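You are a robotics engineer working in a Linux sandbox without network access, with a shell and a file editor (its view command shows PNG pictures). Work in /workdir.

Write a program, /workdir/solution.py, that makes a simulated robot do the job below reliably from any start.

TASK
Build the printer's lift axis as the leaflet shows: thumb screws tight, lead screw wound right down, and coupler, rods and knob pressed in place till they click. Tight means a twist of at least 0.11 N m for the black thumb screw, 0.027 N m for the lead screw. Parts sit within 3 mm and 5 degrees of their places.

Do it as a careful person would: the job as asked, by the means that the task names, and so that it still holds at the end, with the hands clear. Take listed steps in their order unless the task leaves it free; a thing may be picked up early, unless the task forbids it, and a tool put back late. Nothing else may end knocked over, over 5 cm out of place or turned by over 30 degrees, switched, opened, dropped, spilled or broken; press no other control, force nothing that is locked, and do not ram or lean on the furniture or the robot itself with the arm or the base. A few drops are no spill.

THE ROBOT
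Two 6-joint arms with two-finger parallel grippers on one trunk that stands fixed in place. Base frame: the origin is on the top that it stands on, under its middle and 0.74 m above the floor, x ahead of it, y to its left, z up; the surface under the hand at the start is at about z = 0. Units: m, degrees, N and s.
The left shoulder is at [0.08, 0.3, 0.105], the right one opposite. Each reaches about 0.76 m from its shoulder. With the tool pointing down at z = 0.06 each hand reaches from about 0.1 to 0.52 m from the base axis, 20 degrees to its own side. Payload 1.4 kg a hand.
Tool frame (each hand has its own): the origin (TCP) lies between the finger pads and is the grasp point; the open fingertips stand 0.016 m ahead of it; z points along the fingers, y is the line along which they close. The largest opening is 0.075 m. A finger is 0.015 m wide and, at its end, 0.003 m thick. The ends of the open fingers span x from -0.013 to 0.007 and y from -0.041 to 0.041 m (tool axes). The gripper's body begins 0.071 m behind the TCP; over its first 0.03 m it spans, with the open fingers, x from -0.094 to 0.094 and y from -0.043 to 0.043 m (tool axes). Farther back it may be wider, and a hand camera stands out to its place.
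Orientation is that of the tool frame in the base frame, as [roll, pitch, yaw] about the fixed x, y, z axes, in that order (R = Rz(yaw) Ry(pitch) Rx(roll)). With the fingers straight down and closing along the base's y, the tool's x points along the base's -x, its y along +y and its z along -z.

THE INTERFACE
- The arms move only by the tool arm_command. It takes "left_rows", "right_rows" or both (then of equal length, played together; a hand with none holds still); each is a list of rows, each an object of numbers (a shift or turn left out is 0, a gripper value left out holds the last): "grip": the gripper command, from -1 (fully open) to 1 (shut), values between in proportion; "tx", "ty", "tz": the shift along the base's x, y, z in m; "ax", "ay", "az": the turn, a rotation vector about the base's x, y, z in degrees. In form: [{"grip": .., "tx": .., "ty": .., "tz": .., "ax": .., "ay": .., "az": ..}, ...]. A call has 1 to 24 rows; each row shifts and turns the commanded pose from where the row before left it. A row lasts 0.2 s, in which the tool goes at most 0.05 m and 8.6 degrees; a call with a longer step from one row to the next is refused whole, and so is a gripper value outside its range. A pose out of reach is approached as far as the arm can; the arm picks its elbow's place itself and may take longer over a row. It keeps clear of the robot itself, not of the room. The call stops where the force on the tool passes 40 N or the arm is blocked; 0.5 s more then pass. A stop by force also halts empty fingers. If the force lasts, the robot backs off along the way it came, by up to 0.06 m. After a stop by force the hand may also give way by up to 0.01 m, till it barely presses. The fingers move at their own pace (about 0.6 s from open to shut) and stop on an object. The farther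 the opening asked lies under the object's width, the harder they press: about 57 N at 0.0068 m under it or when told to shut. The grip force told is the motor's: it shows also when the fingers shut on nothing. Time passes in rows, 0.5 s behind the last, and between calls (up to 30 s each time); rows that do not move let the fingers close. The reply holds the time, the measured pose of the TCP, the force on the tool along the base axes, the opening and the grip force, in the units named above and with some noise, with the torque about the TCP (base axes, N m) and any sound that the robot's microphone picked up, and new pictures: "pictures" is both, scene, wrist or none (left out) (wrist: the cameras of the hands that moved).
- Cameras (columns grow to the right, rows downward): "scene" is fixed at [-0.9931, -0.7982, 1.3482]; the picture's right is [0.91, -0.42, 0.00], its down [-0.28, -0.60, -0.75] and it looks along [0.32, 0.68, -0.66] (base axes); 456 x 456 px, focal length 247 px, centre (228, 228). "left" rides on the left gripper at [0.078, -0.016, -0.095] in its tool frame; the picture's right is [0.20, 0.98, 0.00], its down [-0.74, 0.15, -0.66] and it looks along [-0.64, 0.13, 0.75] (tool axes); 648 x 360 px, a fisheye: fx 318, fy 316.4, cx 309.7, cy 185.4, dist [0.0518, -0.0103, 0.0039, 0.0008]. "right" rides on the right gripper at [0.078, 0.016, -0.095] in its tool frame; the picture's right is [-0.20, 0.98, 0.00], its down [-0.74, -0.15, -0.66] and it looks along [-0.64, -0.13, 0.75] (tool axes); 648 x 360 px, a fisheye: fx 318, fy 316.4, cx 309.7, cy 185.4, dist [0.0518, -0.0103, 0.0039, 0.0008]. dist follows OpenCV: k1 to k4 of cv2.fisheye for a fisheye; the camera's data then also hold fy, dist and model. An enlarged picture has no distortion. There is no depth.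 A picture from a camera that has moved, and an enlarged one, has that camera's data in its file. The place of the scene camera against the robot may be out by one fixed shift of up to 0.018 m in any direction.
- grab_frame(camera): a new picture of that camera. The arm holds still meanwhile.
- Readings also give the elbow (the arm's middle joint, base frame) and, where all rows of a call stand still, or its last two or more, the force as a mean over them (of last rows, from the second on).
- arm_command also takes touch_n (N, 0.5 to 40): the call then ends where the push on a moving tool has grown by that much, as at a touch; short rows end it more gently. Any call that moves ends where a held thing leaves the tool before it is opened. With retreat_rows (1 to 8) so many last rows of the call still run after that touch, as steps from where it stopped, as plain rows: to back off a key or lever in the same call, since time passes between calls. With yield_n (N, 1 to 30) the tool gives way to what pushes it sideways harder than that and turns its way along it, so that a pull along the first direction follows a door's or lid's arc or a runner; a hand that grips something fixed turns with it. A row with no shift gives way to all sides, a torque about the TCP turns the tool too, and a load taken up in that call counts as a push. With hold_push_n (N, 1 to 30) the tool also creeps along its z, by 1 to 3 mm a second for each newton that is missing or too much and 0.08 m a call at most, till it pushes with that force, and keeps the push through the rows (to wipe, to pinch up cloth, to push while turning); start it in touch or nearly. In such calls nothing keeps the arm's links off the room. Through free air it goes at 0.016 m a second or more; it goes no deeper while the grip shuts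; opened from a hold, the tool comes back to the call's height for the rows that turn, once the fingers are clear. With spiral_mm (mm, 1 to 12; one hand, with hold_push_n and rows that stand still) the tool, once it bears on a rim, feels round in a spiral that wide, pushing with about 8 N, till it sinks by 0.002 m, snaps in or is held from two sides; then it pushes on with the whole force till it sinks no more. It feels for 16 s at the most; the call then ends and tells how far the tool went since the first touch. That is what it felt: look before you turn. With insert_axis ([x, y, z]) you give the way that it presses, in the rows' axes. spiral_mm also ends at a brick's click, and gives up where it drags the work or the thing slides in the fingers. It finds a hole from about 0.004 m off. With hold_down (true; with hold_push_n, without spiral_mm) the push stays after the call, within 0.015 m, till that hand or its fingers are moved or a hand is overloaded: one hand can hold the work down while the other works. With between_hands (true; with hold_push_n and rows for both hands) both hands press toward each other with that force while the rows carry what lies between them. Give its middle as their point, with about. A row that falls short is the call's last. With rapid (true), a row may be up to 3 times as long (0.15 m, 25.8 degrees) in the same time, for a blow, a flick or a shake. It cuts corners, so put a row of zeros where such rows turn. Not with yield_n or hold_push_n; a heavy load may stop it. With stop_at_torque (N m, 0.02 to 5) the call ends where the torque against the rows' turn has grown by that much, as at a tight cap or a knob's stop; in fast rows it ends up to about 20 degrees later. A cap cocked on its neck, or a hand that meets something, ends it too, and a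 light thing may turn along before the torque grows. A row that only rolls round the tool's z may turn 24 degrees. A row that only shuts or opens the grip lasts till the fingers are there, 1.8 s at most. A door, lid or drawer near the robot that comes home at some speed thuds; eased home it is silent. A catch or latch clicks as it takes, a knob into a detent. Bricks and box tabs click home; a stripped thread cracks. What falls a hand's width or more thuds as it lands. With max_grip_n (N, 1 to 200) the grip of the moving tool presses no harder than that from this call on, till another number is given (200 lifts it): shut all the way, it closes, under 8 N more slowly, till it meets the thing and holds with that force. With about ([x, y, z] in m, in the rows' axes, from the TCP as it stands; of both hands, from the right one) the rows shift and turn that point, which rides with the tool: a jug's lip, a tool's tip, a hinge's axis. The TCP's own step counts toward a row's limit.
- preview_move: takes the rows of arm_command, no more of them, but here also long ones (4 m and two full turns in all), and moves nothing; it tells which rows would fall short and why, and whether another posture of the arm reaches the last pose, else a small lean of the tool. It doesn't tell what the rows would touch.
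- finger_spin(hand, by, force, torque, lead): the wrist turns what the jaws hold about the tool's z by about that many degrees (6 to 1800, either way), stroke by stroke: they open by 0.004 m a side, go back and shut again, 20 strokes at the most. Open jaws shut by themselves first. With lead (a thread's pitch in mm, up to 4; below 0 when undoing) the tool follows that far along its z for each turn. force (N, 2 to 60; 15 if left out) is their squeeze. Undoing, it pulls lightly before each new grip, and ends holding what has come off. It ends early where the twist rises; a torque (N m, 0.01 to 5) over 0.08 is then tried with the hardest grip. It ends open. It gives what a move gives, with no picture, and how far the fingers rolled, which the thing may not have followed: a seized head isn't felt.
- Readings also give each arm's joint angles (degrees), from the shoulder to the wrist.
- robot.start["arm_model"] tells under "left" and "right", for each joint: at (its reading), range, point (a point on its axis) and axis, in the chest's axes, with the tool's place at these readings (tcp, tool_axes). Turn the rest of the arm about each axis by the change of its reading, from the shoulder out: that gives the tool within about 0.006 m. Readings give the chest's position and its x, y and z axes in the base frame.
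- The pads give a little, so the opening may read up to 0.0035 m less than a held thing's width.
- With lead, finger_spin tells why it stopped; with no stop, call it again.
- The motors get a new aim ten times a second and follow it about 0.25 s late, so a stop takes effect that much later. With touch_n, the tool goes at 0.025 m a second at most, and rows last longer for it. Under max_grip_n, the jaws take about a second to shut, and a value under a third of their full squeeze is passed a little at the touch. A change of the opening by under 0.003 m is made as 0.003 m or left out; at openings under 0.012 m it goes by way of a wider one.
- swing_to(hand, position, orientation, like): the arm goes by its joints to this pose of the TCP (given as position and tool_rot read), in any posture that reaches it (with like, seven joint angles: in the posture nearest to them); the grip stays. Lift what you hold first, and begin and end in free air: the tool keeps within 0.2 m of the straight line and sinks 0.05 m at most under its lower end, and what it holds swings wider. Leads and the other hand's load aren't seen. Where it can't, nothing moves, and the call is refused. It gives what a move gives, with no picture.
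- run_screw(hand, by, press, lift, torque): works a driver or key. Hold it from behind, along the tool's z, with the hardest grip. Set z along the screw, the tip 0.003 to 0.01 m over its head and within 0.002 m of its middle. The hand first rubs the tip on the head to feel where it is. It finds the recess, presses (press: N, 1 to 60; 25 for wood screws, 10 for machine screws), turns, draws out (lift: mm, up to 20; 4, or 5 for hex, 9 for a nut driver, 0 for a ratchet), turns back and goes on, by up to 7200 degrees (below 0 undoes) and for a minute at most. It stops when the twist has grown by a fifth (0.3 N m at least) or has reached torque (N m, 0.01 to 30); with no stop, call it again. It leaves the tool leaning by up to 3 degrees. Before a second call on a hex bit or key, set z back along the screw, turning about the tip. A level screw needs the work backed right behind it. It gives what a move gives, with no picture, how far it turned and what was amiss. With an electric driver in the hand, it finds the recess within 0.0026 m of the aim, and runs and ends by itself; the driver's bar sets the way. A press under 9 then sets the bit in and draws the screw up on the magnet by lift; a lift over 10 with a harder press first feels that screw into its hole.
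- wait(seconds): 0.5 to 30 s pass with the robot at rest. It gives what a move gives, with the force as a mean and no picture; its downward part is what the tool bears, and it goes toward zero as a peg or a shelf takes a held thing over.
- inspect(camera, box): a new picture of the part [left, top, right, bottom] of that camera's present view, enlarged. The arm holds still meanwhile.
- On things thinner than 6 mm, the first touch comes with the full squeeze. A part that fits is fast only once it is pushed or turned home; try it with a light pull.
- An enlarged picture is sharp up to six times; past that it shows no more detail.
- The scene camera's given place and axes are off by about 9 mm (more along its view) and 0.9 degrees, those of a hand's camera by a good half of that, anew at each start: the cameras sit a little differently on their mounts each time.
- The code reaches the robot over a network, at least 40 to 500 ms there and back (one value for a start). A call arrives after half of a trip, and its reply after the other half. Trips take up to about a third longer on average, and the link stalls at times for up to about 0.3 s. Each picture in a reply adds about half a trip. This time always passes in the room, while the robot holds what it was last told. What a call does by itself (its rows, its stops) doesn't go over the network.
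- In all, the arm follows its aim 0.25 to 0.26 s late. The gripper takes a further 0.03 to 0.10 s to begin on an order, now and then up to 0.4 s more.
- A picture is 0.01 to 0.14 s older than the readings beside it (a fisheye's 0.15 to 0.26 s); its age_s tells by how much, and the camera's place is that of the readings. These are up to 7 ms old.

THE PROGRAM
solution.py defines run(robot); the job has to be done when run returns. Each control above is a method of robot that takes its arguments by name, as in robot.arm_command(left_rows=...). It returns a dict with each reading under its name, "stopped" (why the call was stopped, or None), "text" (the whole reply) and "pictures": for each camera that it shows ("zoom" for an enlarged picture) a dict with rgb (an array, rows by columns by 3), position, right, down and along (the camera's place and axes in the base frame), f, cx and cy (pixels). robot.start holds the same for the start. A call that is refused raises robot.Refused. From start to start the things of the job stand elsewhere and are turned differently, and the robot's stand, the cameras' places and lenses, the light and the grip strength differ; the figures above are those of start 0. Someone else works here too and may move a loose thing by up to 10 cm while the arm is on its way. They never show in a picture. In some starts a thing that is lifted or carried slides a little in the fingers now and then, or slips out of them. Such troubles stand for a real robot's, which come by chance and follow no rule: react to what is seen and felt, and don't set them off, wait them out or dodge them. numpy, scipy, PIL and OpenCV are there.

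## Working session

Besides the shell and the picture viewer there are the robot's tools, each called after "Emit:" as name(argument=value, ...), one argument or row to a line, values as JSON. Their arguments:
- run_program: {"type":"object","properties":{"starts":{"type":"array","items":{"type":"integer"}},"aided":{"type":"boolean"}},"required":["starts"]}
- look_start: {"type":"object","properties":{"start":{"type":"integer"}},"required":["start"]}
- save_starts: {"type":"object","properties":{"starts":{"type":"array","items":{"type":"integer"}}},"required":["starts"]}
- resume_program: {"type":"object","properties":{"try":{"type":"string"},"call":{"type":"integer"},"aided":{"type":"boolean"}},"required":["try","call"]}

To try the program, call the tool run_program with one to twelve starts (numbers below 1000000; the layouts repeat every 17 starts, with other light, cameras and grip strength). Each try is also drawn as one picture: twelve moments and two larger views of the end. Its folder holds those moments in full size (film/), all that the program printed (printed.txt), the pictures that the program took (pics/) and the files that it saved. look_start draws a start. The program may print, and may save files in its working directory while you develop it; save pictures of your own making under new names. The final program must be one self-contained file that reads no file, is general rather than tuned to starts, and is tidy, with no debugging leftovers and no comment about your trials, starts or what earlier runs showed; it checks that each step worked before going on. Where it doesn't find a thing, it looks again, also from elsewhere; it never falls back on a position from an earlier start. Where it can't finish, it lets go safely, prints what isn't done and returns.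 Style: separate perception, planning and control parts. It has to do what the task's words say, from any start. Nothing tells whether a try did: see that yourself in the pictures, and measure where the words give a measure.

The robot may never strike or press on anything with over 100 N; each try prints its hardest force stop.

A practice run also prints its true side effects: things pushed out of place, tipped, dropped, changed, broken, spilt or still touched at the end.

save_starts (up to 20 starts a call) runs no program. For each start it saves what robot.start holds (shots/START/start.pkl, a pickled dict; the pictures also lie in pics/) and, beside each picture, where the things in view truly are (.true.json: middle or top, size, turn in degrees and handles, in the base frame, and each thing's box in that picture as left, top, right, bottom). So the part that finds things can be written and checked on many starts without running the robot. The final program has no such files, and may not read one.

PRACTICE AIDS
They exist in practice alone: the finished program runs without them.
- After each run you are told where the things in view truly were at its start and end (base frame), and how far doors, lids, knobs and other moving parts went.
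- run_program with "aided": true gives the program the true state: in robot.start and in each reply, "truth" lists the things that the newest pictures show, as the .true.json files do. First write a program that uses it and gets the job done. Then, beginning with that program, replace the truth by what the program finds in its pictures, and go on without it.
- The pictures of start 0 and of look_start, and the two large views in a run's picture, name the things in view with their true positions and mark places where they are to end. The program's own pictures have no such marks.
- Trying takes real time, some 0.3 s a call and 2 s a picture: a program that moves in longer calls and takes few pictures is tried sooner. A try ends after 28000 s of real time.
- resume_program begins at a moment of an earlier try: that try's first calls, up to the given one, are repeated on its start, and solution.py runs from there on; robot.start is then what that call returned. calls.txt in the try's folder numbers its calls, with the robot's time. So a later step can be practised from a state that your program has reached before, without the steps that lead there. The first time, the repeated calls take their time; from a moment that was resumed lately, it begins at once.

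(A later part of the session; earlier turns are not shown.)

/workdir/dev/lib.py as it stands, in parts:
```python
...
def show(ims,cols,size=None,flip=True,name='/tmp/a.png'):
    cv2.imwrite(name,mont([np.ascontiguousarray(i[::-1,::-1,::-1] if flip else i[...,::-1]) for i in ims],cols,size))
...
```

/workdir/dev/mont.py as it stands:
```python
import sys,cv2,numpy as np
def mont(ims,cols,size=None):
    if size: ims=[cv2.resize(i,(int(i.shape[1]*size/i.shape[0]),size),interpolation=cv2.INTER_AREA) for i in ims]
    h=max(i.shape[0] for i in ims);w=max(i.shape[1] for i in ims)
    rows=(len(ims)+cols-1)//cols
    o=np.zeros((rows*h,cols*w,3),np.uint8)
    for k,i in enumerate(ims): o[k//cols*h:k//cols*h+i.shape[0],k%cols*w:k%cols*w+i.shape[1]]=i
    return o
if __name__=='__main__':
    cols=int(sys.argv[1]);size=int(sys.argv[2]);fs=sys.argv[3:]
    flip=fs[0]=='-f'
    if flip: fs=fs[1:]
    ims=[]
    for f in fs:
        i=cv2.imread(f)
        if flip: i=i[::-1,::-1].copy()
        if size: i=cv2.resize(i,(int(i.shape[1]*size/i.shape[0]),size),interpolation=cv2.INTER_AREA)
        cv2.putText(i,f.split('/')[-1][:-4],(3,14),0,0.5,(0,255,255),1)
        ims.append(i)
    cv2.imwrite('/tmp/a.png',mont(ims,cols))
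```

```bash
cd /workdir; grep -n -i "screw 2\|screw 1\|STEP" runs/076_start146/log.txt | cut -c1-220 | head -50; ls runs/076_start146/*.ck
```

```text
1:[0 0] STEP survey the table cpu 1 rss 111 
34:[86 172] fit#24 right screw 1 sup 0.12 n 104 surprise 2.1 BAD [-0.1 -0.4  1.   1.2 -0.2  0. ]
35:[86 172] fit#25 right screw 2 sup 0.17 n 102 surprise 2.1 BAD [-0.2 -0.3  1.   1.  -0.8  0. ]
36:[89 179] identify name=screw 1 merits=[(0.86, 90, 89), (0.86, 90, 88), (0.81, 75, 95), (0.81, 75, 94)]
37:[89 179] fit#26 right screw 1 sup 0.86 n 188 surprise 1.8  [ 1.1  8.2 -2.5  3.3 -1.7  0. ]
38:[91 182] fit#27 right screw 1 sup 0.87 n 174 surprise 0.9  [ 0.2 -1.1  0.4 -2.4 -0.8  0. ]
39:[93 187] fit#28 right screw 1 sup 0.88 n 167 surprise 0.5  [-0.1 -0.6  0.3 -1.6 -0.3  0. ]
40:[93 187] roll name=screw 1 way=[[-0.0278  0.379   0.    ]] took=[4.4]
41:[95 190] identify name=screw 2 merits=[(0.41, 90, 135), (0.39, 90, 132), (0.38, 90, 132), (0.35, 90, 79)]
42:[98 201] identify name=screw 2 merits=[(0.31, 90, 162), (0.3, 90, 161), (0.29, 90, 162), (0.29, 90, 73)]
43:[102 218] identify name=screw 2 merits=[(0.66, 44, -161), (0.65, 46, -176), (0.59, 49, -171), (0.56, 75, -168)]
44:[102 218] fit#29 left screw 2 sup 0.92 n 95 surprise 1.3  [ 0.6 -0.9  2.3 -0.8 -2.7  0. ]
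45:[104 225] fit#30 left screw 2 sup 0.91 n 95 surprise 0.8  [-0.2  0.1  1.5  0.8 -0.7 -0.8]
46:[106 230] fit#31 left screw 2 sup 0.92 n 94 surprise 0.6  [-0.2 -0.1  1.1  0.6 -0.5 -0.7]
47:[106 230] roll name=screw 2 way=[[-0.3197  0.4586  0.    ]] took=[4.3]
48:[106 230] STEP catch what rolls from the stand cpu 66 rss 415 foot [0.245, -0.085] -101 | 
49:[106 230] STEP find the loose parts cpu 66 rss 415 foot [0.245, -0.085] -101 | 
92:[168 357] STEP catch what rolls cpu 83 rss 475 foot [0.245, -0.085] -101 | 
93:[168 357] COMPARE foot [0, -2, 1] 0/0 | carriage [-2, -1, 0] 0/0 | top block [-2, -2, 0] 0/0 | motor [0, -1, 0] 0/0 | knob [0, -2, -1] 0/0 | coupler [0, -3, 0] 88/90 | bushing 1 [0, -2, 0] 0/0 | bushing 2 [-1, -2, 0] 
94:[168 357] STEP turn the foot into reach cpu 83 rss 475 foot [0.245, -0.085] -101 | 
97:[171 369] STEP fit the motor cpu 84 rss 475 foot [0.245, -0.085] -101 | 
112:[200 417] STEP fit the strap cpu 85 rss 475 foot [0.245, -0.085] -101 | motor [0, 0, 0]/0
131:[244 483] STEP fit the screw 1 cpu 86 rss 475 foot [0.245, -0.085] -101 | motor [0, 0, 0]/0 | strap [0, 0, 0]/0
132:[244 483] move name=screw 1 hand=left cost=1.3182 tilt=20.0 pinch=[0.    0.    0.027] relay=False
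133:[248 492] fit#64 left screw 1 sup 0.72 n 69 surprise 3.1  [-1.7 -3.6 -1.8 -1.6 -0.8 -2.1]
134:[250 495] fit#65 left screw 1 sup 0.80 n 92 surprise 3.0  [-2.  -1.6  0.3  0.1  0.1  0.1]
135:[253 501] gripped name=screw 1 w=0.0184 miss=[0.4 0.3 0.4]
136:[255 504] MISHAP Missing the screw 1 is not where it was ['fit', 'fetch', 'take', 'grasp', 'close_on']
137:[260 512] identify name=screw 1 merits=[(0.66, 47, -140), (0.65, 42, -119), (0.63, 43, 134), (0.58, 47, 154)]
138:[260 512] fit#66 left screw 1 sup 0.91 n 95 surprise 1.5  [ 1.3 -0.4  1.8  0.9 -3.8  0. ]
139:[262 517] fit#67 left screw 1 sup 0.90 n 94 surprise 0.9  [ 0.   0.1  1.4  1.4 -0.9 -0.7]
140:[264 522] fit#68 left screw 1 sup 0.90 n 94 surprise 0.9  [-0.   0.3  1.   1.7 -0.7 -1.3]
141:[264 522] roll name=screw 1 way=[[-0.5749  0.0176  0.    ]] took=[4.1]
142:[264 522] move name=screw 1 hand=left cost=1.3505 tilt=20.0 pinch=[0.    0.    0.027] relay=False
143:[266 525] fit#69 left screw 1 sup 0.70 n 69 surprise 2.2  [-1.1 -1.6 -1.8 -0.4 -0.9 -1.1]
144:[268 528] fit#70 left screw 1 sup 0.61 n 93 surprise 3.1 BAD [-2.1  0.7  0.8  1.6 -0.4  1.4]
145:[269 528] hunt name=screw 1 merit=0.6889 change=[-1.8 -3.3  1.5 -0.4 -0.3 -0.3]
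146:[269 528] fit#71 left screw 1 sup 0.77 n 92 surprise 1.0  [-0.1  1.4  0.3  2.4 -0.3  2.5]
147:[272 536] gripped name=screw 1 w=0.0185 miss=[-0.1  0.3 -0.5]
148:[274 539] MISHAP Missing the screw 1 is not where it was ['fit', 'fetch', 'take', 'grasp', 'close_on']
149:[278 543] identify name=screw 1 merits=[(0.63, 56, -168), (0.62, 75, -174), (0.62, 56, -167), (0.6, 55, -68)]
150:[278 543] fit#72 left screw 1 sup 0.84 n 108 surprise 0.4  [ 0.6 -0.  -0.4  0.3 -1.   0. ]
151:[280 558] fit#73 left screw 1 sup 0.82 n 108 surprise 0.3  [ 0.2 -0.5  0.  -1.2 -0.4  0.6]
152:[282 562] fit#74 left screw 1 sup 0.83 n 106 surprise 0.2  [ 0.1 -0.2 -0.1 -0.5 -0.2  0.3]
153:[282 562] roll name=screw 1 way=[[0.0899 0.0482 0.    ]] took=[4.4]
154:[282 562] move name=screw 1 hand=left cost=2.277 tilt=20.0 pinch=[0.    0.    0.027] relay=False
155:[284 566] fit#75 left screw 1 sup 0.60 n 69 surprise 1.9 BAD [-1.7 -0.1  0.6 -0.8 -0.3 -0.2]
156:[285 566] hunt name=screw 1 merit=0.655 change=[-1.2 -5.4  4.  -6.2 -1.4 -3.1]
157:[285 566] fit#76 left screw 1 sup 0.50 n 94 surprise 2.5 BAD [ 4.1 -0.3 -3.3 -4.8 -1.2 -1.3]
158:[285 566] hunt name=screw 1 merit=0.561 change=[-1.9 -2.3  2.9  1.3 -0.   0.8]
runs/076_start146/0000.ck
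runs/076_start146/0106.ck
runs/076_start146/0168.ck
runs/076_start146/0171.ck
runs/076_start146/0200.ck
runs/076_start146/0244.ck
```

```bash
cd /workdir; sed -n 84,104p runs/076_start146/calls.txt | cut -c1-150; ls runs/076_start146/pics | head -80 | tr '\n' ' '
```

```text
84 167.9 s inspect
85 172.0 s arm_command
86 172.4 s inspect
87 177.2 s arm_command
88 179.4 s arm_command
89 179.9 s inspect
90 182.2 s wait
91 182.6 s inspect
92 186.6 s wait
93 187.2 s inspect
94 190.5 s arm_command
95 191.0 s inspect
96 197.9 s grab_frame
97 201.2 s arm_command
98 201.7 s inspect
99 207.2 s grab_frame
100 214.2 s arm_command
101 218.4 s arm_command
102 218.8 s inspect
103 225.4 s wait
104 225.9 s inspect
000_left.json 000_left.png 000_right.json 000_right.png 000_scene.json 000_scene.png 010_zoom.json 010_zoom.png 012_right.json 012_right.png 013_zoom.json 013_zoom.png 014_zoom.json 014_zoom.png 017_right.json 017_right.png 018_zoom.json 018_zoom.png 020_right.json 020_right.png 023_right.json 023_right.png 024_zoom.json 024_zoom.png 026_right.json 026_right.png 027_zoom.json 027_zoom.png 030_right.json 030_right.png 031_zoom.json 031_zoom.png 035_right.json 035_right.png 036_zoom.json 036_zoom.png 039_right.json 039_right.png 042_zoom.json 042_zoom.png 044_left.json 044_left.png 047_left.json 047_left.png 048_zoom.json 048_zoom.png 050_left.json 050_left.png 051_zoom.json 051_zoom.png 054_left.json 054_left.png 056_left.json 056_left.png 057_zoom.json 057_zoom.png 060_left.json 060_left.png 061_zoom.json 061_zoom.png 065_left.json 065_left.png 066_zoom.json 066_zoom.png 069_left.json 069_left.png 073_zoom.json 073_zoom.png 076_zoom.json 076_zoom.png 083_zoom.json 083_zoom.png 085_zoom.json 085_zoom.png 090_zoom.json 090_zoom.png 095_zoom.json 095_zoom.png 098_zoom.json 098_zoom.png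 
```

```bash
cd /workdir/dev; sed -n 1,40p lib.py | cut -c1-260
```

```text
import glob as _g, os as _o, pickle, time, json, sys, resource, traceback
for _f in sorted(_g.glob('/workdir/dev/src/*.py')):
    exec(compile(open(_f).read(), _f, 'exec'))
np.set_printoptions(precision=4, suppress=True, linewidth=200)
from mont import mont
def load(n): return pickle.load(open(_g.glob('/workdir/runs/%s*/log.pkl'%n)[0],'rb'))
def cam_pose(p): return frame(Rotation.from_matrix(np.array([p['right'],p['down'],p['along']]).T).as_matrix(),p['position'])
def tool_pose(s,h): return frame(Rotation.from_euler('xyz',s[h+'_tool_rot'],degrees=True).as_matrix(),s[h+'_position'])
def tint0(rgb):
    t=tones_of(cv2.blur(rgb,(5,5)))[::4,::4].reshape(-1,3)
    m=(t[:,0]>0.05)&(t[:,0]<0.45)&(t[:,1]<-0.25)&(t[:,1]>-0.8)&(t[:,2]>3.8)
    return np.median(t[m,:2],0) if m.sum()>50 else np.array([0.22,-0.45])
def draw(img,view,outline,T,col=(0,255,0),k=1):
    for p in view.project(apply(T,outline.points)):
        if np.abs(p).max()<5000: cv2.circle(img,(int(round(((p[0]+.5)*k-.5)*8)),int(round(((p[1]+.5)*k-.5)*8))),8,col,-1,cv2.LINE_AA,3)
    return img
def show(ims,cols,size=None,flip=True,name='/tmp/a.png'):
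    cv2.imwrite(name,mont([np.ascontiguousarray(i[::-1,::-1,::-1] if flip else i[...,::-1]) for i in ims],cols,size))
class Tracer:
    """dev only: text log + pickled fits"""
    def __init__(s): s.f=None; s.n=0; s.link=None; s.calls=0; s.keep=True; s.quiet=(); s.seen=[]; s.note=lambda j:''
    def open(s): s.f=open('log.txt','w'); _o.makedirs('fits',exist_ok=True)
    def say(s,*a):
        if s.f: print('[%d %.0f]'%(s.calls,s.link.clock() if s.link else 0),*a,file=s.f,flush=True)
    def __call__(s,what,**k):
        if not s.f or what in s.quiet: return
        if what=='call':
            s.calls+=1;r=k['reply']
            s.last=r
            if 'truth' in r:
                s.truth=r['truth']
                if s.truth: s.seen.append(s.truth)
            extra=[l for l in r.get('text','').splitlines() if not l.startswith(('clock','left_','right_','chest','left joints','right joints','stops so far','stopped in')) and k['control'] not in('inspect','grab_frame')]
            if extra or r.get('stopped'): s.say('  reply',k['control'],{a:b for a,b in k['arguments'].items() if 'rows' not in a},r.get('stopped'),extra)
        elif what=='settle':
            s.settles=getattr(s,'settles',[])+[k]
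        elif what=='settled':
            if len(s.settles)>=5 and norm(s.settles[-1]['miss'])>1.0: s.say('SETTLE',[u['miss'].tolist() for u in s.settles],'dq',s.settles[-1]['dq'],'q',k['q'].round(),'F',k['F'])
            s.settles=[]
        elif what=='step':
```

```bash
cd /workdir; ls runs/076_start146/pics/*.png | sed 's/.*\///' | sed -n 38,62p | tr '\n' ' '; grep -n "inspect\|grab_frame" runs/076_start146/calls.txt | sed -n 34,54p | cut -d: -f2 | tr '\n' ';'; cd dev; python3 - <<'E'
from lib import *
import glob
fs=sorted(glob.glob('/workdir/runs/076_start146/pics/*.png'))
fs=[f for f in fs if 85<=int(f.split('/')[-1].split('_')[0])<=122 and len(f.split('/')[-1].split('_')[0])==3][:12]
ims=[]
for f in fs:
    im=cv2.imread(f)[::-1,::-1,::-1];k=330/max(im.shape[:2]);im=np.ascontiguousarray(cv2.resize(im,None,fx=k,fy=k,interpolation=cv2.INTER_AREA));cv2.putText(im,f.split('/')[-1],(3,14),0,0.5,(255,255,0),1);ims.append(im)
show(ims,4,None,False)
E
```

```text
090_zoom.png 095_zoom.png 098_zoom.png 100_zoom.png 103_zoom.png 106_zoom.png 109_zoom.png 112_zoom.png 115_zoom.png 117_zoom.png 119_zoom.png 120_right.png 123_zoom.png 124_right.png 128_zoom.png 130_zoom.png 133_zoom.png 135_zoom.png 136_left.png 140_zoom.png 141_left.png 146_zoom.png 147_left.png 149_zoom.png 150_left.png 68 128.4 s inspect;71 136.1 s inspect;75 145.6 s inspect;77 151.7 s inspect;79 155.3 s inspect;81 160.8 s inspect;84 167.9 s inspect;86 172.4 s inspect;89 179.9 s inspect;91 182.6 s inspect;93 187.2 s inspect;95 191.0 s inspect;96 197.9 s grab_frame;98 201.7 s inspect;99 207.2 s grab_frame;102 218.8 s inspect;104 225.9 s inspect;106 230.1 s inspect;108 234.6 s inspect;109 235.5 s grab_frame;112 242.5 s inspect;
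```

View /tmp/a.png

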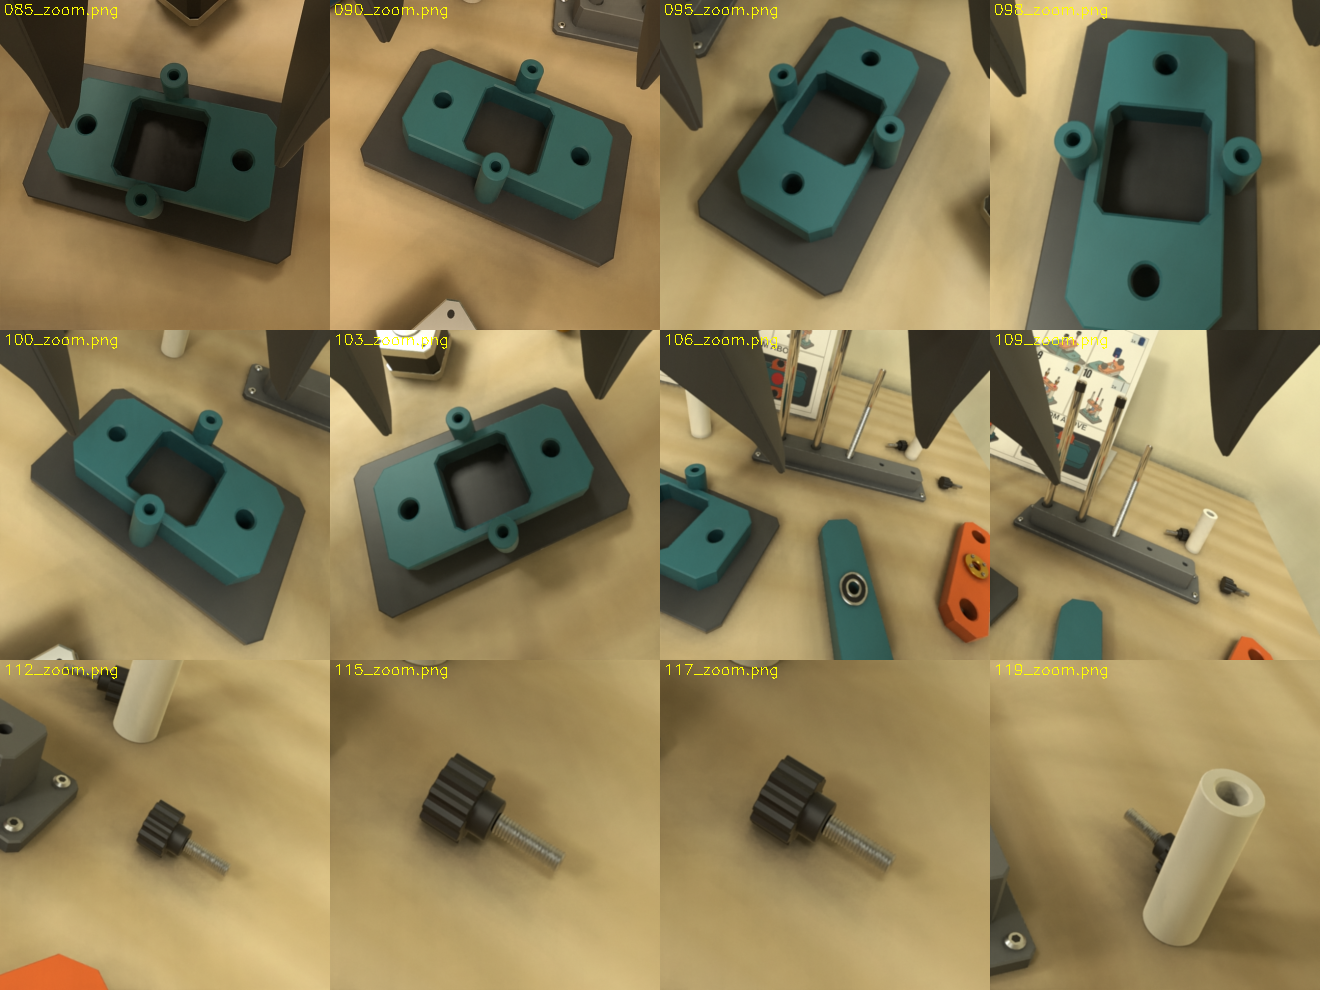

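```bash
cd /workdir/dev; python3 - <<'E'
from lib import *
ims=[]
for f in ['120_right','123_zoom','124_right','128_zoom']:
    im=cv2.imread('/workdir/runs/076_start146/pics/%s.png'%f)[::-1,::-1,::-1];k=560/max(im.shape[:2]);im=np.ascontiguousarray(cv2.resize(im,None,fx=k,fy=k,interpolation=cv2.INTER_AREA));cv2.putText(im,f,(3,14),0,0.5,(255,255,0),1);ims.append(im)
show(ims,2,None,False)
E
cat src/g_tgrasp.py
```

```text
class Hold:
    """A way to pinch a part: its width there, the heights and sideways places of the pinch (best first),
    how much wider the fingers open to take it and the way they leave it by, in the tool's axes; all in mm.

    The pads may be skewed against the part's axis (by 90 degrees they pinch it endwise) and turned about it,
    and those on a round part that lies may slant against the level."""

    TILTS = np.array([0, 10, 20, 26, 32, 38, 44, 50, 55, 60, 70, 80, 90, 105, 120, 135, 142, 150, 165])

    def __init__(self, width, heights, places=(0,), spare=13, way_out=(0, 0, -45), skews=(0,), turns=(0,), slants=(0,)):
        self.width, self.heights, self.places = width * MM, np.array(heights) * MM, np.array(places) * MM
        self.spare, self.way_out, self.slants = spare * MM, np.array(way_out) * MM, slants
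        options = list(itertools.product(enumerate(self.heights), self.places, skews, turns,
                                         np.union1d(self.TILTS, -self.TILTS), np.array([0, 2, 3.5, 5]) * MM))
        self.tools = np.array([shift(place, 0, height) @ turn(Z, turned) @ turn(X, skew_) @ turn(Y, -tilt) @ DOWN
                               @ shift(*-PINCH - depth * Z) for (_, height), place, skew_, turned, tilt, depth in options])
        self.costs = np.array([0.25 * rank + 40 * abs(place) + abs(skew_ - skews[0]) / 60 + 300 * depth
                               for (rank, _), place, skew_, *_, depth in options])
        self.shallow = np.array([depth > 0 for *_, depth in options])

    def narrow(self):
        return Hold(self.width / MM, self.heights / MM, self.places / MM, 6, self.way_out / MM, slants=SLANTS)

    def backed(self, poses, share=1.0):
        return poses @ shift(*share * self.way_out)

    def grasps(self, name, pose=np.eye(4)):
        """Tool poses in a part's frame that come at it from above, and their costs; a fallen part may be pinched less deep."""
        steep = ((pose @ spins_of(name, pose))[:, 2, :3] @ self.tools[:, :3, 2].T).min(0) < -np.cos(np.radians(48))
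        chosen = steep & (~self.shallow | (lean_of(pose) > 45))
        return self.tools[chosen], self.costs[chosen]


SIDEWAYS, SLANTS = (-30, 0, -10), (0, 14, -14, 26, -26)
HOLDS = {
    'foot': Hold(54, (21,), (36, -36, 42, -42)),
    'motor': Hold(42, (30, 32.5)),
    'strap': Hold(34, (8.6, 9.4, 10.4), (0, 18, -18)),
    'screw': Hold(17, (27,)),
    'coupler': Hold(19, (15, 18)),
    'rod': Hold(10, (108, 116, 100, 125, 135), way_out=SIDEWAYS),
    'sleeve': Hold(20, (48, 54, 40, 30, 20, 12)),
    'carriage': Hold(34, (9.2, 10), (0, 22, -22, 40, -40)),
    'bushing': Hold(21, (20.5,)),
    'lead screw': Hold(8, (85, 95, 105, 75, 65), way_out=SIDEWAYS),
    'top block': Hold(34, (9.5, 11), (0, 22, -22)),
    'knob': Hold(26, (9.5, 11)),
}
SHANK_HOLD = Hold(4.8, (8, 5), (0, 2, -2), 11, skews=(0, 18, -18), slants=SLANTS)
SHAFT_HOLD = Hold(5, (53,), spare=15, turns=range(0, 90, 10))
WEIGHTS = {'foot': 2.0, 'motor': 2.7, 'rod': 1.0, 'carriage': 0.5, 'lead screw': 0.5, 'top block': 0.5}
SLIDES = [shift(*PINCH - 0.003 * Z) @ turn(Y, angle) @ shift(*-PINCH) for angle in (5, -5)]
SPARE_TO_LEAVE, HOVER = 0.008, 0.016
# The least gap to other things and the least degrees to a joint's limit: as a rule, and where nothing else serves.
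MARGINS = ((0.0008, 1.5), (-0.001, 0.0), (-0.002, -1.5))


def hold_of(name):
    return HOLDS[kind_of(name)]


def holds_for(name, pose):
    """The usual hold of a part, then those for one that lies close to something."""
    length = bounds(shape_of(name))[1][2] / MM
    holds = [hold_of(name), hold_of(name).narrow()]
    if 75 < lean_of(pose) < 105 and length < 62:
        holds.append(Hold(length, (length / 2,), spare=9, skews=(90,)))
    if is_long(name) and is_lying(pose):
        holds.append(Hold(hold_of(name).width / MM, length * np.array([0.5, 0.65, 0.35, 0.8, 0.2]), spare=8, slants=SLANTS))
    elif kind_of(name) == 'screw' and lean_of(pose) > 75:
        holds.append(SHANK_HOLD)
    elif is_upside_down(name, pose):
        holds.insert(0, Hold(2 * shape_of(name)[0].circle[2] / MM, (6, 4)))
    return holds + [SHAFT_HOLD] * (name == 'motor' and lean_of(pose) < 20)


def squared(grasp):
    """A skewed grasp as it is once the closing pads have turned the part square to them."""
    skew_, pinch = np.degrees(np.arcsin(np.clip(grasp[2, 1], -1, 1))), shift(*apply(grasp, PINCH))
    return pinch @ turn(np.cross(Z, grasp[:3, 1]), skew_) @ inverse(pinch) @ grasp if 1 < abs(skew_) < 45 else grasp


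def spins_of(name, pose, slants=(0,)):
    """The turns about its axis under which a part at this pose looks the same and can be pinched level or at these slants."""
    count, firsts = symmetry_of(name) or 24, [0.0]
    if is_lying(pose):
        count, firsts = 2, firsts if symmetry_of(name) else heading(pose[2, :2]) + np.array(slants)
    return np.array([turn(Z, first + 360 * k / count) for first in firsts for k in range(count)])


class Seat:
    """Where a part is to go and how it gets there; heights are in mm above that place.

    At each entry the part meets something narrow, at its rest it stops by its own weight, and it may
    be let go by as much as its fall above that. The guides are the parts that it is fitted to."""

    def __init__(self, pose, entries=(), guides=(), rest=0, fall=0, push=0, thread=None, parent='foot'):
        self.pose, self.parent, self.guides, self.push, self.thread = pose, parent, guides, push, thread
        self.entries, self.rest, self.fall = np.array(entries) * MM, rest * MM, fall * MM
        self.top = max(self.entries, default=0.0)

    def falls(self):
        return [fall for fall in np.array([0, 5, 10, 16, 24, 34, 46]) * MM if fall <= self.fall]


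class Thread:
    """A thread's pitch in mm, how it is held and squeezed (N) for winding, and the twist (N m) that ends a stroke.

    The fingers follow the sinking screw over its last so many mm."""

    def __init__(self, pitch, hold, squeeze, twist=None, follow=0):
        self.pitch, self.hold, self.squeeze, self.twist, self.follow = pitch * MM, hold, squeeze, twist, follow * MM


class Move:
    """A planned way to take a part: by which hand, under which spin of the part, and where it will be left."""

    def __init__(self, cost, hand, hold, grasp, spin, seat):
        self.cost, self.hand, self.hold, self.grasp, self.spin, self.seat = cost, hand, hold, grasp, spin, seat


def cheapest(moves):
    return min((move for move in moves if move and move.cost < np.inf), key=lambda move: move.cost, default=None)


def station_costs(full, bare, hold, poses, rises, push, least_gap, least_slack):
    """For tool poses at which a part is taken or left: how poor each is; inf where it can't be done.

    The open hand must be able to back off, the hand with the part to stand so much higher, and the
    motors to aim far enough for the push. With a rise of 0 the part is known to fit into the hand."""
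    stops = [(full, hold.backed(poses, share)) for share in (0, 0.33, 1) if share or 0 not in rises]
    stops += [(bare, moved(poses, rise * Z)) for rise in rises]
    cost = (np.degrees(np.arccos(np.clip(-poses[:, 2, 2], -1, 1))) / 32) ** 2
    alive = np.flatnonzero(np.all([full.slack(full.belief.solve(full.hand, stop)) > least_slack for _, stop in stops], 0))
    if push and len(alive):
        q = full.belief.solve(full.hand, poses[alive])
        ahead = yielding(full.hand, q, push)
        cost[alive] += 0.4 * np.maximum(0, 2 - full.slack(q + ahead)) + (push / strongest_push(full.hand, q)) ** 2
    for space, stop in stops:
        q, gap = space.postures(stop[alive], least_slack)
        good = gap >= least_gap
        alive, q, gap = alive[good], q[good], gap[good]
        cost[alive] += 0.6 * np.exp(-gap / 0.003) + 0.5 * np.exp(-space.slack(q) / 4) + 0.1 * (q[:, 4] / 40) ** 2 + space.ill_luck(q)
    result = np.full(len(poses), np.inf)
    result[alive] = cost[alive]
    return result


class Planner:
    """Chooses hands, grasps, viewpoints and spots on the table."""

    def __init__(self, link, belief):
        self.link, self.belief, self.clutter, self.margins = link, belief, list(UNSEEN), MARGINS[0]

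    def boldly(self, plan, *arguments):
        """Makes a plan with ever smaller margins till there is one; None if there is none."""
        try:
            for self.margins in MARGINS:
                result = plan(*arguments)
                if result is not None:
                    break
            return result
        finally:
            self.margins = MARGINS[0]

    def blocks(self, without=None):
        return self.clutter + self.belief.blocks(without)

    def body(self, hand, postures=()):
        q = np.vstack([self.belief.true_joints(hand), *postures])
        return body_balls(self.belief, hand, q, self.link.opening(hand))

    def space(self, hand, others_postures=(), opening=None):
        """The room as it is now, and with the other arm also at these postures."""
        held, cargo = self.belief.held_by(hand), None
        if held:
            cargo = part_balls(held)
            cargo[:, :3] = apply(self.belief.local[held], cargo[:, :3])
        return Space(self.belief, hand, self.blocks(held), opening or self.link.opening(hand), cargo,
                     self.body(OTHER[hand], others_postures))

    def stations(self, hand, name, pose, hold, grasps, rises, spare, push=0):
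        """For each grasp: the cost of taking or leaving a part at a pose, and the best spin for it."""
        spins, blocks, opening = spins_of(name, pose, hold.slants), self.blocks(name), hold.width + spare
        full = Space(self.belief, hand, blocks + blocks_of(name, pose), opening)
        poses = (pose @ spins @ grasps[:, None]).reshape(-1, 4, 4)
        cost = station_costs(full, Space(self.belief, hand, blocks, opening), hold, poses, rises, push, *self.margins)
        cost = cost.reshape(-1, len(spins))
        return cost.min(1), spins[cost.argmin(1)]

    def lift_for(self, name):
        """How far a part is raised to be free of what it stands in."""
        if self.belief.parent[name] == 'foot':
            return SEATS[name].top + HOVER - self.misfit(name)[0][2]
        return 0.032 if name in RACKED else 0.02

    def misfit(self, name):
        """How far a part on the foot lies from its seat, and by what angle it is turned from it."""
        T = inverse(SEATS[name].pose) @ self.belief.local[name]
        turned = wrap(yaw_of(T), 360 / symmetry_of(name)) if symmetry_of(name) else 0.0
        return apply(T, middle_of(name)) - middle_of(name), float(np.hypot(lean_of(T), turned))

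    def taking(self, hand, name, pose, hold, grasps):
        return self.stations(hand, name, pose, hold, grasps, [self.lift_for(name)], hold.spare)

    def leaving(self, hand, name, seat, hold, grasps):
        """For each grasp: the cost of bringing a part to its seat, its spin there and the height it is let go at."""
        cost, spins = np.full(len(grasps), np.inf), np.tile(np.eye(4), (len(grasps), 1, 1))
        heights = np.zeros(len(grasps))
        for fall in seat.falls():
            open_ = np.flatnonzero(cost > 90 * fall + 1)
            if len(open_):
                height = (0.0 if seat.push else seat.rest) + fall
                rises = np.linspace(0, seat.top + HOVER - height, 2 + int(seat.top / 0.04))
                pose = moved(self.belief.pose(seat.parent) @ seat.pose, height * Z)
                new, spin = self.stations(hand, name, pose, hold, grasps[open_], rises, SPARE_TO_LEAVE, seat.push / 2)
                better = new + 90 * fall < cost[open_]
                chosen = open_[better]
                cost[chosen], spins[chosen], heights[chosen] = new[better] + 90 * fall, spin[better], height
        return cost, spins, heights

    def delivery(self, hand, name, seat, hold):
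        """For a held part: the cost of bringing it to a seat, its spin there and the height it is let go at; or None."""
        (cost,), (spin,), (height,) = self.leaving(hand, name, seat, hold, inverse(self.belief.local[name])[None])
        return (cost, spin, height) if cost < np.inf else None

    def respin(self, name, move):
        """The spin under which a move's grasp takes a part as it lies now, or None."""
        (cost,), (spin,) = self.taking(move.hand, name, self.belief.pose(name), move.hold, move.grasp[None])
        return spin if cost < np.inf else None

    def jostling(self, name, before, after):
        """How deep a part that turns from one pose to another would swing into its neighbours."""
        balls = part_balls(name)
        then, now = gaps(np.array([apply(pose, balls[:, :3]) for pose in (before, after)]), balls[:, 3], self.blocks(name))
        return max(0.0, (np.minimum(then, 0.002) - now).max())

    def takes(self, name, pose, hold):
        """The ways to take a part from a pose: for each hand that can, the best grasps with their spins and costs."""
        (grasps, costs), found = hold.grasps(name, pose), []
        for hand in HANDS if len(grasps) else ():
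            take, spins = self.taking(hand, name, pose, hold, grasps)
            for i in np.flatnonzero(np.isfinite(take) & (np.abs(grasps[:, 2, 1]) > 0.1)):
                take[i] += 1500 * self.jostling(name, pose, pose @ spins[i] @ grasps[i] @ inverse(squared(grasps[i])))
            best = np.argsort(costs + take)[:min(160, np.isfinite(take).sum())]
            if len(best):
                found.append((hand, hold, grasps[best], spins[best], (costs + take)[best]))
        return found

    def direct(self, name, takes, seat):
        """The best of some ways to take a part by which it comes to a seat in one hand, also if it slides a little; or None."""
        moves = []
        for hand, hold, grasps, spins, costs in takes:
            held = np.array([squared(grasp) for grasp in grasps])
            total = costs + self.leaving(hand, name, seat, hold, held)[0]
            best = np.flatnonzero(total < total.min() + 1.2)
            for slide in SLIDES if seat.parent == 'foot' and len(best) > 1 else ():
                total[best] += 0.6 * np.isinf(self.leaving(hand, name, seat, hold, held[best] @ slide)[0])
            moves.append(Move(total.min(), hand, hold, grasps[total.argmin()], spins[total.argmin()], seat))
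        return cheapest(moves)

    def pressing(self, name, seat):
        """The best way to pinch a part that rests on its seat, so as to push it home; or None."""
        hold, moves = hold_of(name), []
        grasps, costs = hold.grasps(name)
        for hand in HANDS:
            cost, spins = self.stations(hand, name, self.belief.pose(name), hold, grasps, [], SPARE_TO_LEAVE, 2 * seat.push)
            best = (cost + costs).argmin()
            moves.append(Move(cost[best] + costs[best], hand, hold, grasps[best], spins[best], seat))
        return cheapest(moves)

    def free_spots(self, name, reach):
        """A few spots on the table with so much room for a part, near it and in good reach."""
        grid = np.array(list(itertools.product(np.arange(0.1, 0.46, 0.015), np.arange(-0.48, 0.48, 0.015), [0.008])))
        room = np.min([block.distance(grid) for block in self.blocks(name) + TRUNK], 0)
        spare = room - reach
        wishes = [self.belief.pose(name)[:2, 3], (0.28, 0.0), (0.38, 0.0), (0.32, 0.2), (0.32, -0.2), (0.2, 0.1), (0.2, -0.1)]
        cost = cdist(wishes, grid[:, :2]) + 4 * np.maximum(0, 0.035 - spare) + (spare < 0.008)
        return grid[np.unique(cost.argmin(1)), :2]

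    def rests(self, name):
        """Steady poses for a part on free spots of the table; one that is upside down is left to tip onto its side."""
        rests = [rest for rest in resting_poses(name)
                 if lean_of(rest) < 120 and abs(rest[2, 1]) < 0.5 and heart_of(name)[2] * rest[2, 2] < 2 * hold_of(name).width]
        if name in BARS and lean_of(self.belief.pose(name)) > 70:
            rests.append(stood_on_end(name))
        if is_upside_down(name, self.belief.pose(name)):
            rests = [laid_down(name, turn(Y, 108))]
        return self.laid_out(name, rests, reach_of(name))

    def laid_out(self, name, rests, reach):
        return [on_table(*spot, yaw) @ rest for spot, rest in itertools.product(self.free_spots(name, reach), rests)
                for yaw in yaws_of(name, rest, 45 if is_lying(rest) else 30)]

    def relay(self, name, takes):
        """The best move to a spot on the table from which a part can be brought on to its seat, or None."""
        moves = []
        for via in self.rests(name) if takes else ():
            first = self.direct(name, takes, Seat(via, parent='base'))
            if first and 0.5 * first.cost + 2 < min([np.inf] + [move.cost for move in moves]):
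                onward = self.direct(name, self.takes(name, via, hold_of(name)), SEATS[name])
                first.cost = 0.5 * first.cost + 2 + (onward.cost if onward else 20 + lean_of(via) / 20)
                moves.append(first)
        return cheapest(moves)

    def holes_for(self, name):
        """A part's hole in the stand, as a list of seats."""
        if name not in RACKED or 'stand' not in self.belief.local:
            return []
        return [Seat(RACKED[name], [(top_of('stand')[2] - RACKED[name][2, 3]) / MM], fall=5, parent='stand')]

    def hole_under(self, name):
        """The seat in whose hole a held part already stands, or None."""
        for seat in (SEATS[name], *self.holes_for(name)):
            T = inverse(seat.pose) @ self.belief.relative(seat.parent, name)[0]
            depth = seat.top - T[2, 3]
            if 0.003 < depth < seat.top - seat.rest + 0.006 and norm(T[:2, 3]) < 0.001 + 0.25 * depth and lean_of(T) < 8:
                return seat
        return None

    def refuge(self, hand, name, hold):
        """The best place to set a held part down: on the table, in its hole of the stand, or else on end; or None."""
        seats = [Seat(pose, parent='base', fall=16) for pose in self.rests(name)] + self.holes_for(name)
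        on_end = [Seat(pose, parent='base') for pose in self.laid_out(name, [stood_on_end(name)], 0.03) if is_long(name) or name in BARS]
        ways = [(self.delivery(hand, name, seat, hold), seat) for seat in seats + on_end]
        options = [(way[0] + 6 * (seat in on_end), seat) for way, seat in ways if way]
        return min(options, key=lambda option: option[0], default=(0, None))[1]

    def strain(self, foot):
        """The cost of the hardest part to fit with the foot at a pose; round parts can be fitted from any side."""
        before, worst = self.belief.snapshot(), 0.0
        self.belief.local['foot'] = foot
        for name, seat in SEATS.items():
            if symmetry_of(name) and worst < np.inf:
                grasps, costs = hold_of(name).grasps(name)
                worst = max(worst, min((costs + self.leaving(hand, name, seat, hold_of(name), grasps)[0]).min() for hand in HANDS))
            self.belief.put(name, 'foot', seat.pose, spread(1, 1))
        self.belief.go_back(before)
        return worst

    def foot_site(self):
        """A pose a little way off at which the foot serves better than where it stands, or None."""
        foot, balls = self.belief.pose('foot'), part_balls('foot')
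        best = (min(self.strain(foot), 99) - 1.5, None)
        ways = [(0, 0)] + [0.03 * np.array([np.cos(a), np.sin(a)]) for a in np.radians(np.arange(0, 360, 60))]
        for way, angle in itertools.product(ways, (0, 22, -22)) if best[0] > 4 else ():
            site = moved(foot, np.r_[way, 0.0]) @ turn(Z, angle)
            if gaps(apply(site, balls[:, :3] * [1, 1, 0]) + 0.01 * Z, 0.0, self.blocks('foot') + TRUNK).min() > 0.0095:
                best = min(best, (self.strain(site) + 10 * norm(way) + abs(angle) / 100, site), key=lambda option: option[0])
        return best[1]

    def transfer(self, name):
        """The next move that brings a part toward its seat, or None. Clutter mapped right at the part may be the part itself."""
        pose = self.belief.pose(name)
        for radius in (0.0, 0.016, 0.024, 0.034):
            if radius:
                self.clutter[0].carve(apply(pose, heart_of(name)), radius)
            for hold in holds_for(name, pose):
                takes = self.takes(name, pose, hold)
                move = self.direct(name, takes, SEATS[name]) if hold.width == hold_of(name).width else None
                if move is None or move.cost > 9:
                    move = cheapest([move, self.relay(name, takes)])
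                if move:
                    return move
        return None

    def handier(self, name):
        """The next move for a part, which first changes names with its twin if that is easier to take."""
        move, twin = self.transfer(name), name.replace('1', '2')
        if twin != name and self.belief.parent[name] == self.belief.parent.get(twin) == 'base' and (not move or move.cost > 6):
            self.belief.swap(name, twin)
            other = self.transfer(name)
            if other and (not move or other.cost < move.cost - 1):
                return other
            self.belief.swap(name, twin)
        return move

    def removal(self, name):
        """A move that brings a part to the first free spot that serves well, or None."""
        pose, moves = self.belief.pose(name), []
        for hold in holds_for(name, pose):
            takes = self.takes(name, pose, hold)
            for via in self.rests(name) if takes else ():
                moves.append(self.direct(name, takes, Seat(via, parent='base')))
                if moves[-1] and moves[-1].cost < min(costs.min() for *_, costs in takes) + 3.5:
                    break
            if any(moves):
                break
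        return cheapest(moves)

    def neighbours(self, name, pose):
        """The loose parts that lie close to a part at some pose, the nearest first."""
        heart = apply(pose, heart_of(name))[None]
        loose = [other for other in SEATS if other != name and self.belief.parent.get(other) == 'base']
        away = {other: min(block.distance(heart)[0] for block in blocks_of(other, self.belief.pose(other))) for other in loose}
        return [other for other in sorted(loose, key=away.get) if away[other] < reach_of(name) + 0.02]

    def clearing(self, name):
        """A loose part that lies close to another and a move that sets it aside, or None."""
        moves = ((other, self.removal(other)) for other in self.neighbours(name, self.belief.pose(name)))
        return next(((other, move) for other, move in moves if move), None)

    def lookouts(self, hand, target, distances, elevations, others_postures=(), berth=0.022, tried=(), along=None):
        """Postures from which a hand's camera sees a point, best along some line, and how poor each is."""
        space, mount = self.space(hand, others_postures), self.belief.local[camera_of(hand)]
        for rolls, asides in (((-22, 0, 22), (0,)), ((-50, 0, 50), (-32, 32))):
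            poses = viewing_poses(mount, target, distances, elevations, rolls, asides)
            q, gap = space.postures(poses, 3)
            if (gap > berth).sum() > 8:
                break
        q, eye = q[gap > berth], (poses[gap > berth] @ mount)[:, :3, 3]
        distance = np.linalg.norm(eye - target, axis=1)
        sight = target + unit(eye - target)[:, None] * np.array([12, 18, 25, 33, 42, 52, 64, 78, 94, 112, 135])[:, None] * MM
        hidden = (gaps(sight, 0.002, space.blocks) < 0).any(1)
        shaded = (cdist(sight[:, 3:].reshape(-1, 3), space.other[0]) < space.other[1] + 0.012).any(1).reshape(-1, 8).any(1)
        cost = 2.0 * hidden + 3.0 * shaded + 2.5 * (SIDE[hand] * q[:, 0] < -100) + 6 * distance + space.ill_luck(q)
        cost += np.linalg.norm((q - self.belief.true_joints(hand)) * JOINT_SWEEP, axis=1)
        if along is not None:
            cost += self.crowding(target, eye)
            aligned = np.abs(unit(eye - target) @ along)
            q, eye, cost = q[aligned > 0.33], eye[aligned > 0.33], (cost + 5 * (1 - aligned))[aligned > 0.33]
        for place in tried:
            cost += 3 * np.exp(-(np.linalg.norm(unit(eye - target) - unit(place - target), axis=1) / 0.5) ** 2)
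        return q, cost

    def crowding(self, target, eyes):
        """A cost for places from which an upright long part at a spot is seen close beside another, before or behind it."""
        across, cost = unit(np.cross(eyes - target, Z)), np.zeros(len(eyes))
        for name in filter(is_long, self.belief.parts()):
            way = (self.belief.pose(name)[:3, 3] - target) * [1, 1, 0]
            if self.belief.parent[name] not in HANDS and 0.02 < norm(way) < 0.1:
                cost += 2 * np.exp(-(across @ way / 0.02) ** 4)
        return cost

    def strokes(self, name, seat):
        """The hand, grasp and tool headings that wind a screw farthest in one stroke, and the heading to come by; or None."""
        hold, best = seat.thread.hold, (0.0, None)
        axis = frame(origin=(self.belief.pose(seat.parent) @ seat.pose)[:3, 3])
        grasps, costs = hold.grasps(name)
        angles = np.arange(0, -360, -10.0)
        poses = axis @ np.array([turn(Z, angle) for angle in angles]) @ grasps[:, None]
        raised = moved(poses, seat.thread.follow * Z)
        for hand in HANDS:
            space = Space(self.belief, hand, self.blocks(name), hold.width + hold.spare)
            q, gap = space.postures(poses, 4)
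            free = (gap > 0.0012) & (space.postures(raised, 4)[1] > 0.0012)
            doors = np.all([space.postures(hold.backed(raised, share), 2)[1] > 0.0012 for share in (0.33, 0.67, 1)], 0)
            onward = free & np.roll(free, -1, 1) & (np.abs(np.roll(q, -1, 1) - q).max(2) < 25)
            for grasp, cost, row, door, postures in zip(grasps, costs, onward, doors, q):
                lengths = [np.r_[np.roll(row, -first), False].argmin() for first in range(len(row))]
                first = int(np.argmax(lengths))
                steps = np.arange(lengths[first] + 1)
                ways_in = steps[np.roll(door, -first)[steps]]
                cost += 5 * space.ill_luck(np.roll(postures, -first, 0)[steps]).max()
                merit = lengths[first] / (1 + 0.1 * cost + (180 - lean_of(grasp)) / 100)
                if lengths[first] > 2 and len(ways_in) and merit > best[0]:
                    headings = angles[first] - 10 * steps
                    best = (merit, (hand, grasp, headings, headings[ways_in[len(ways_in) // 3]]))
        return best[1]
```

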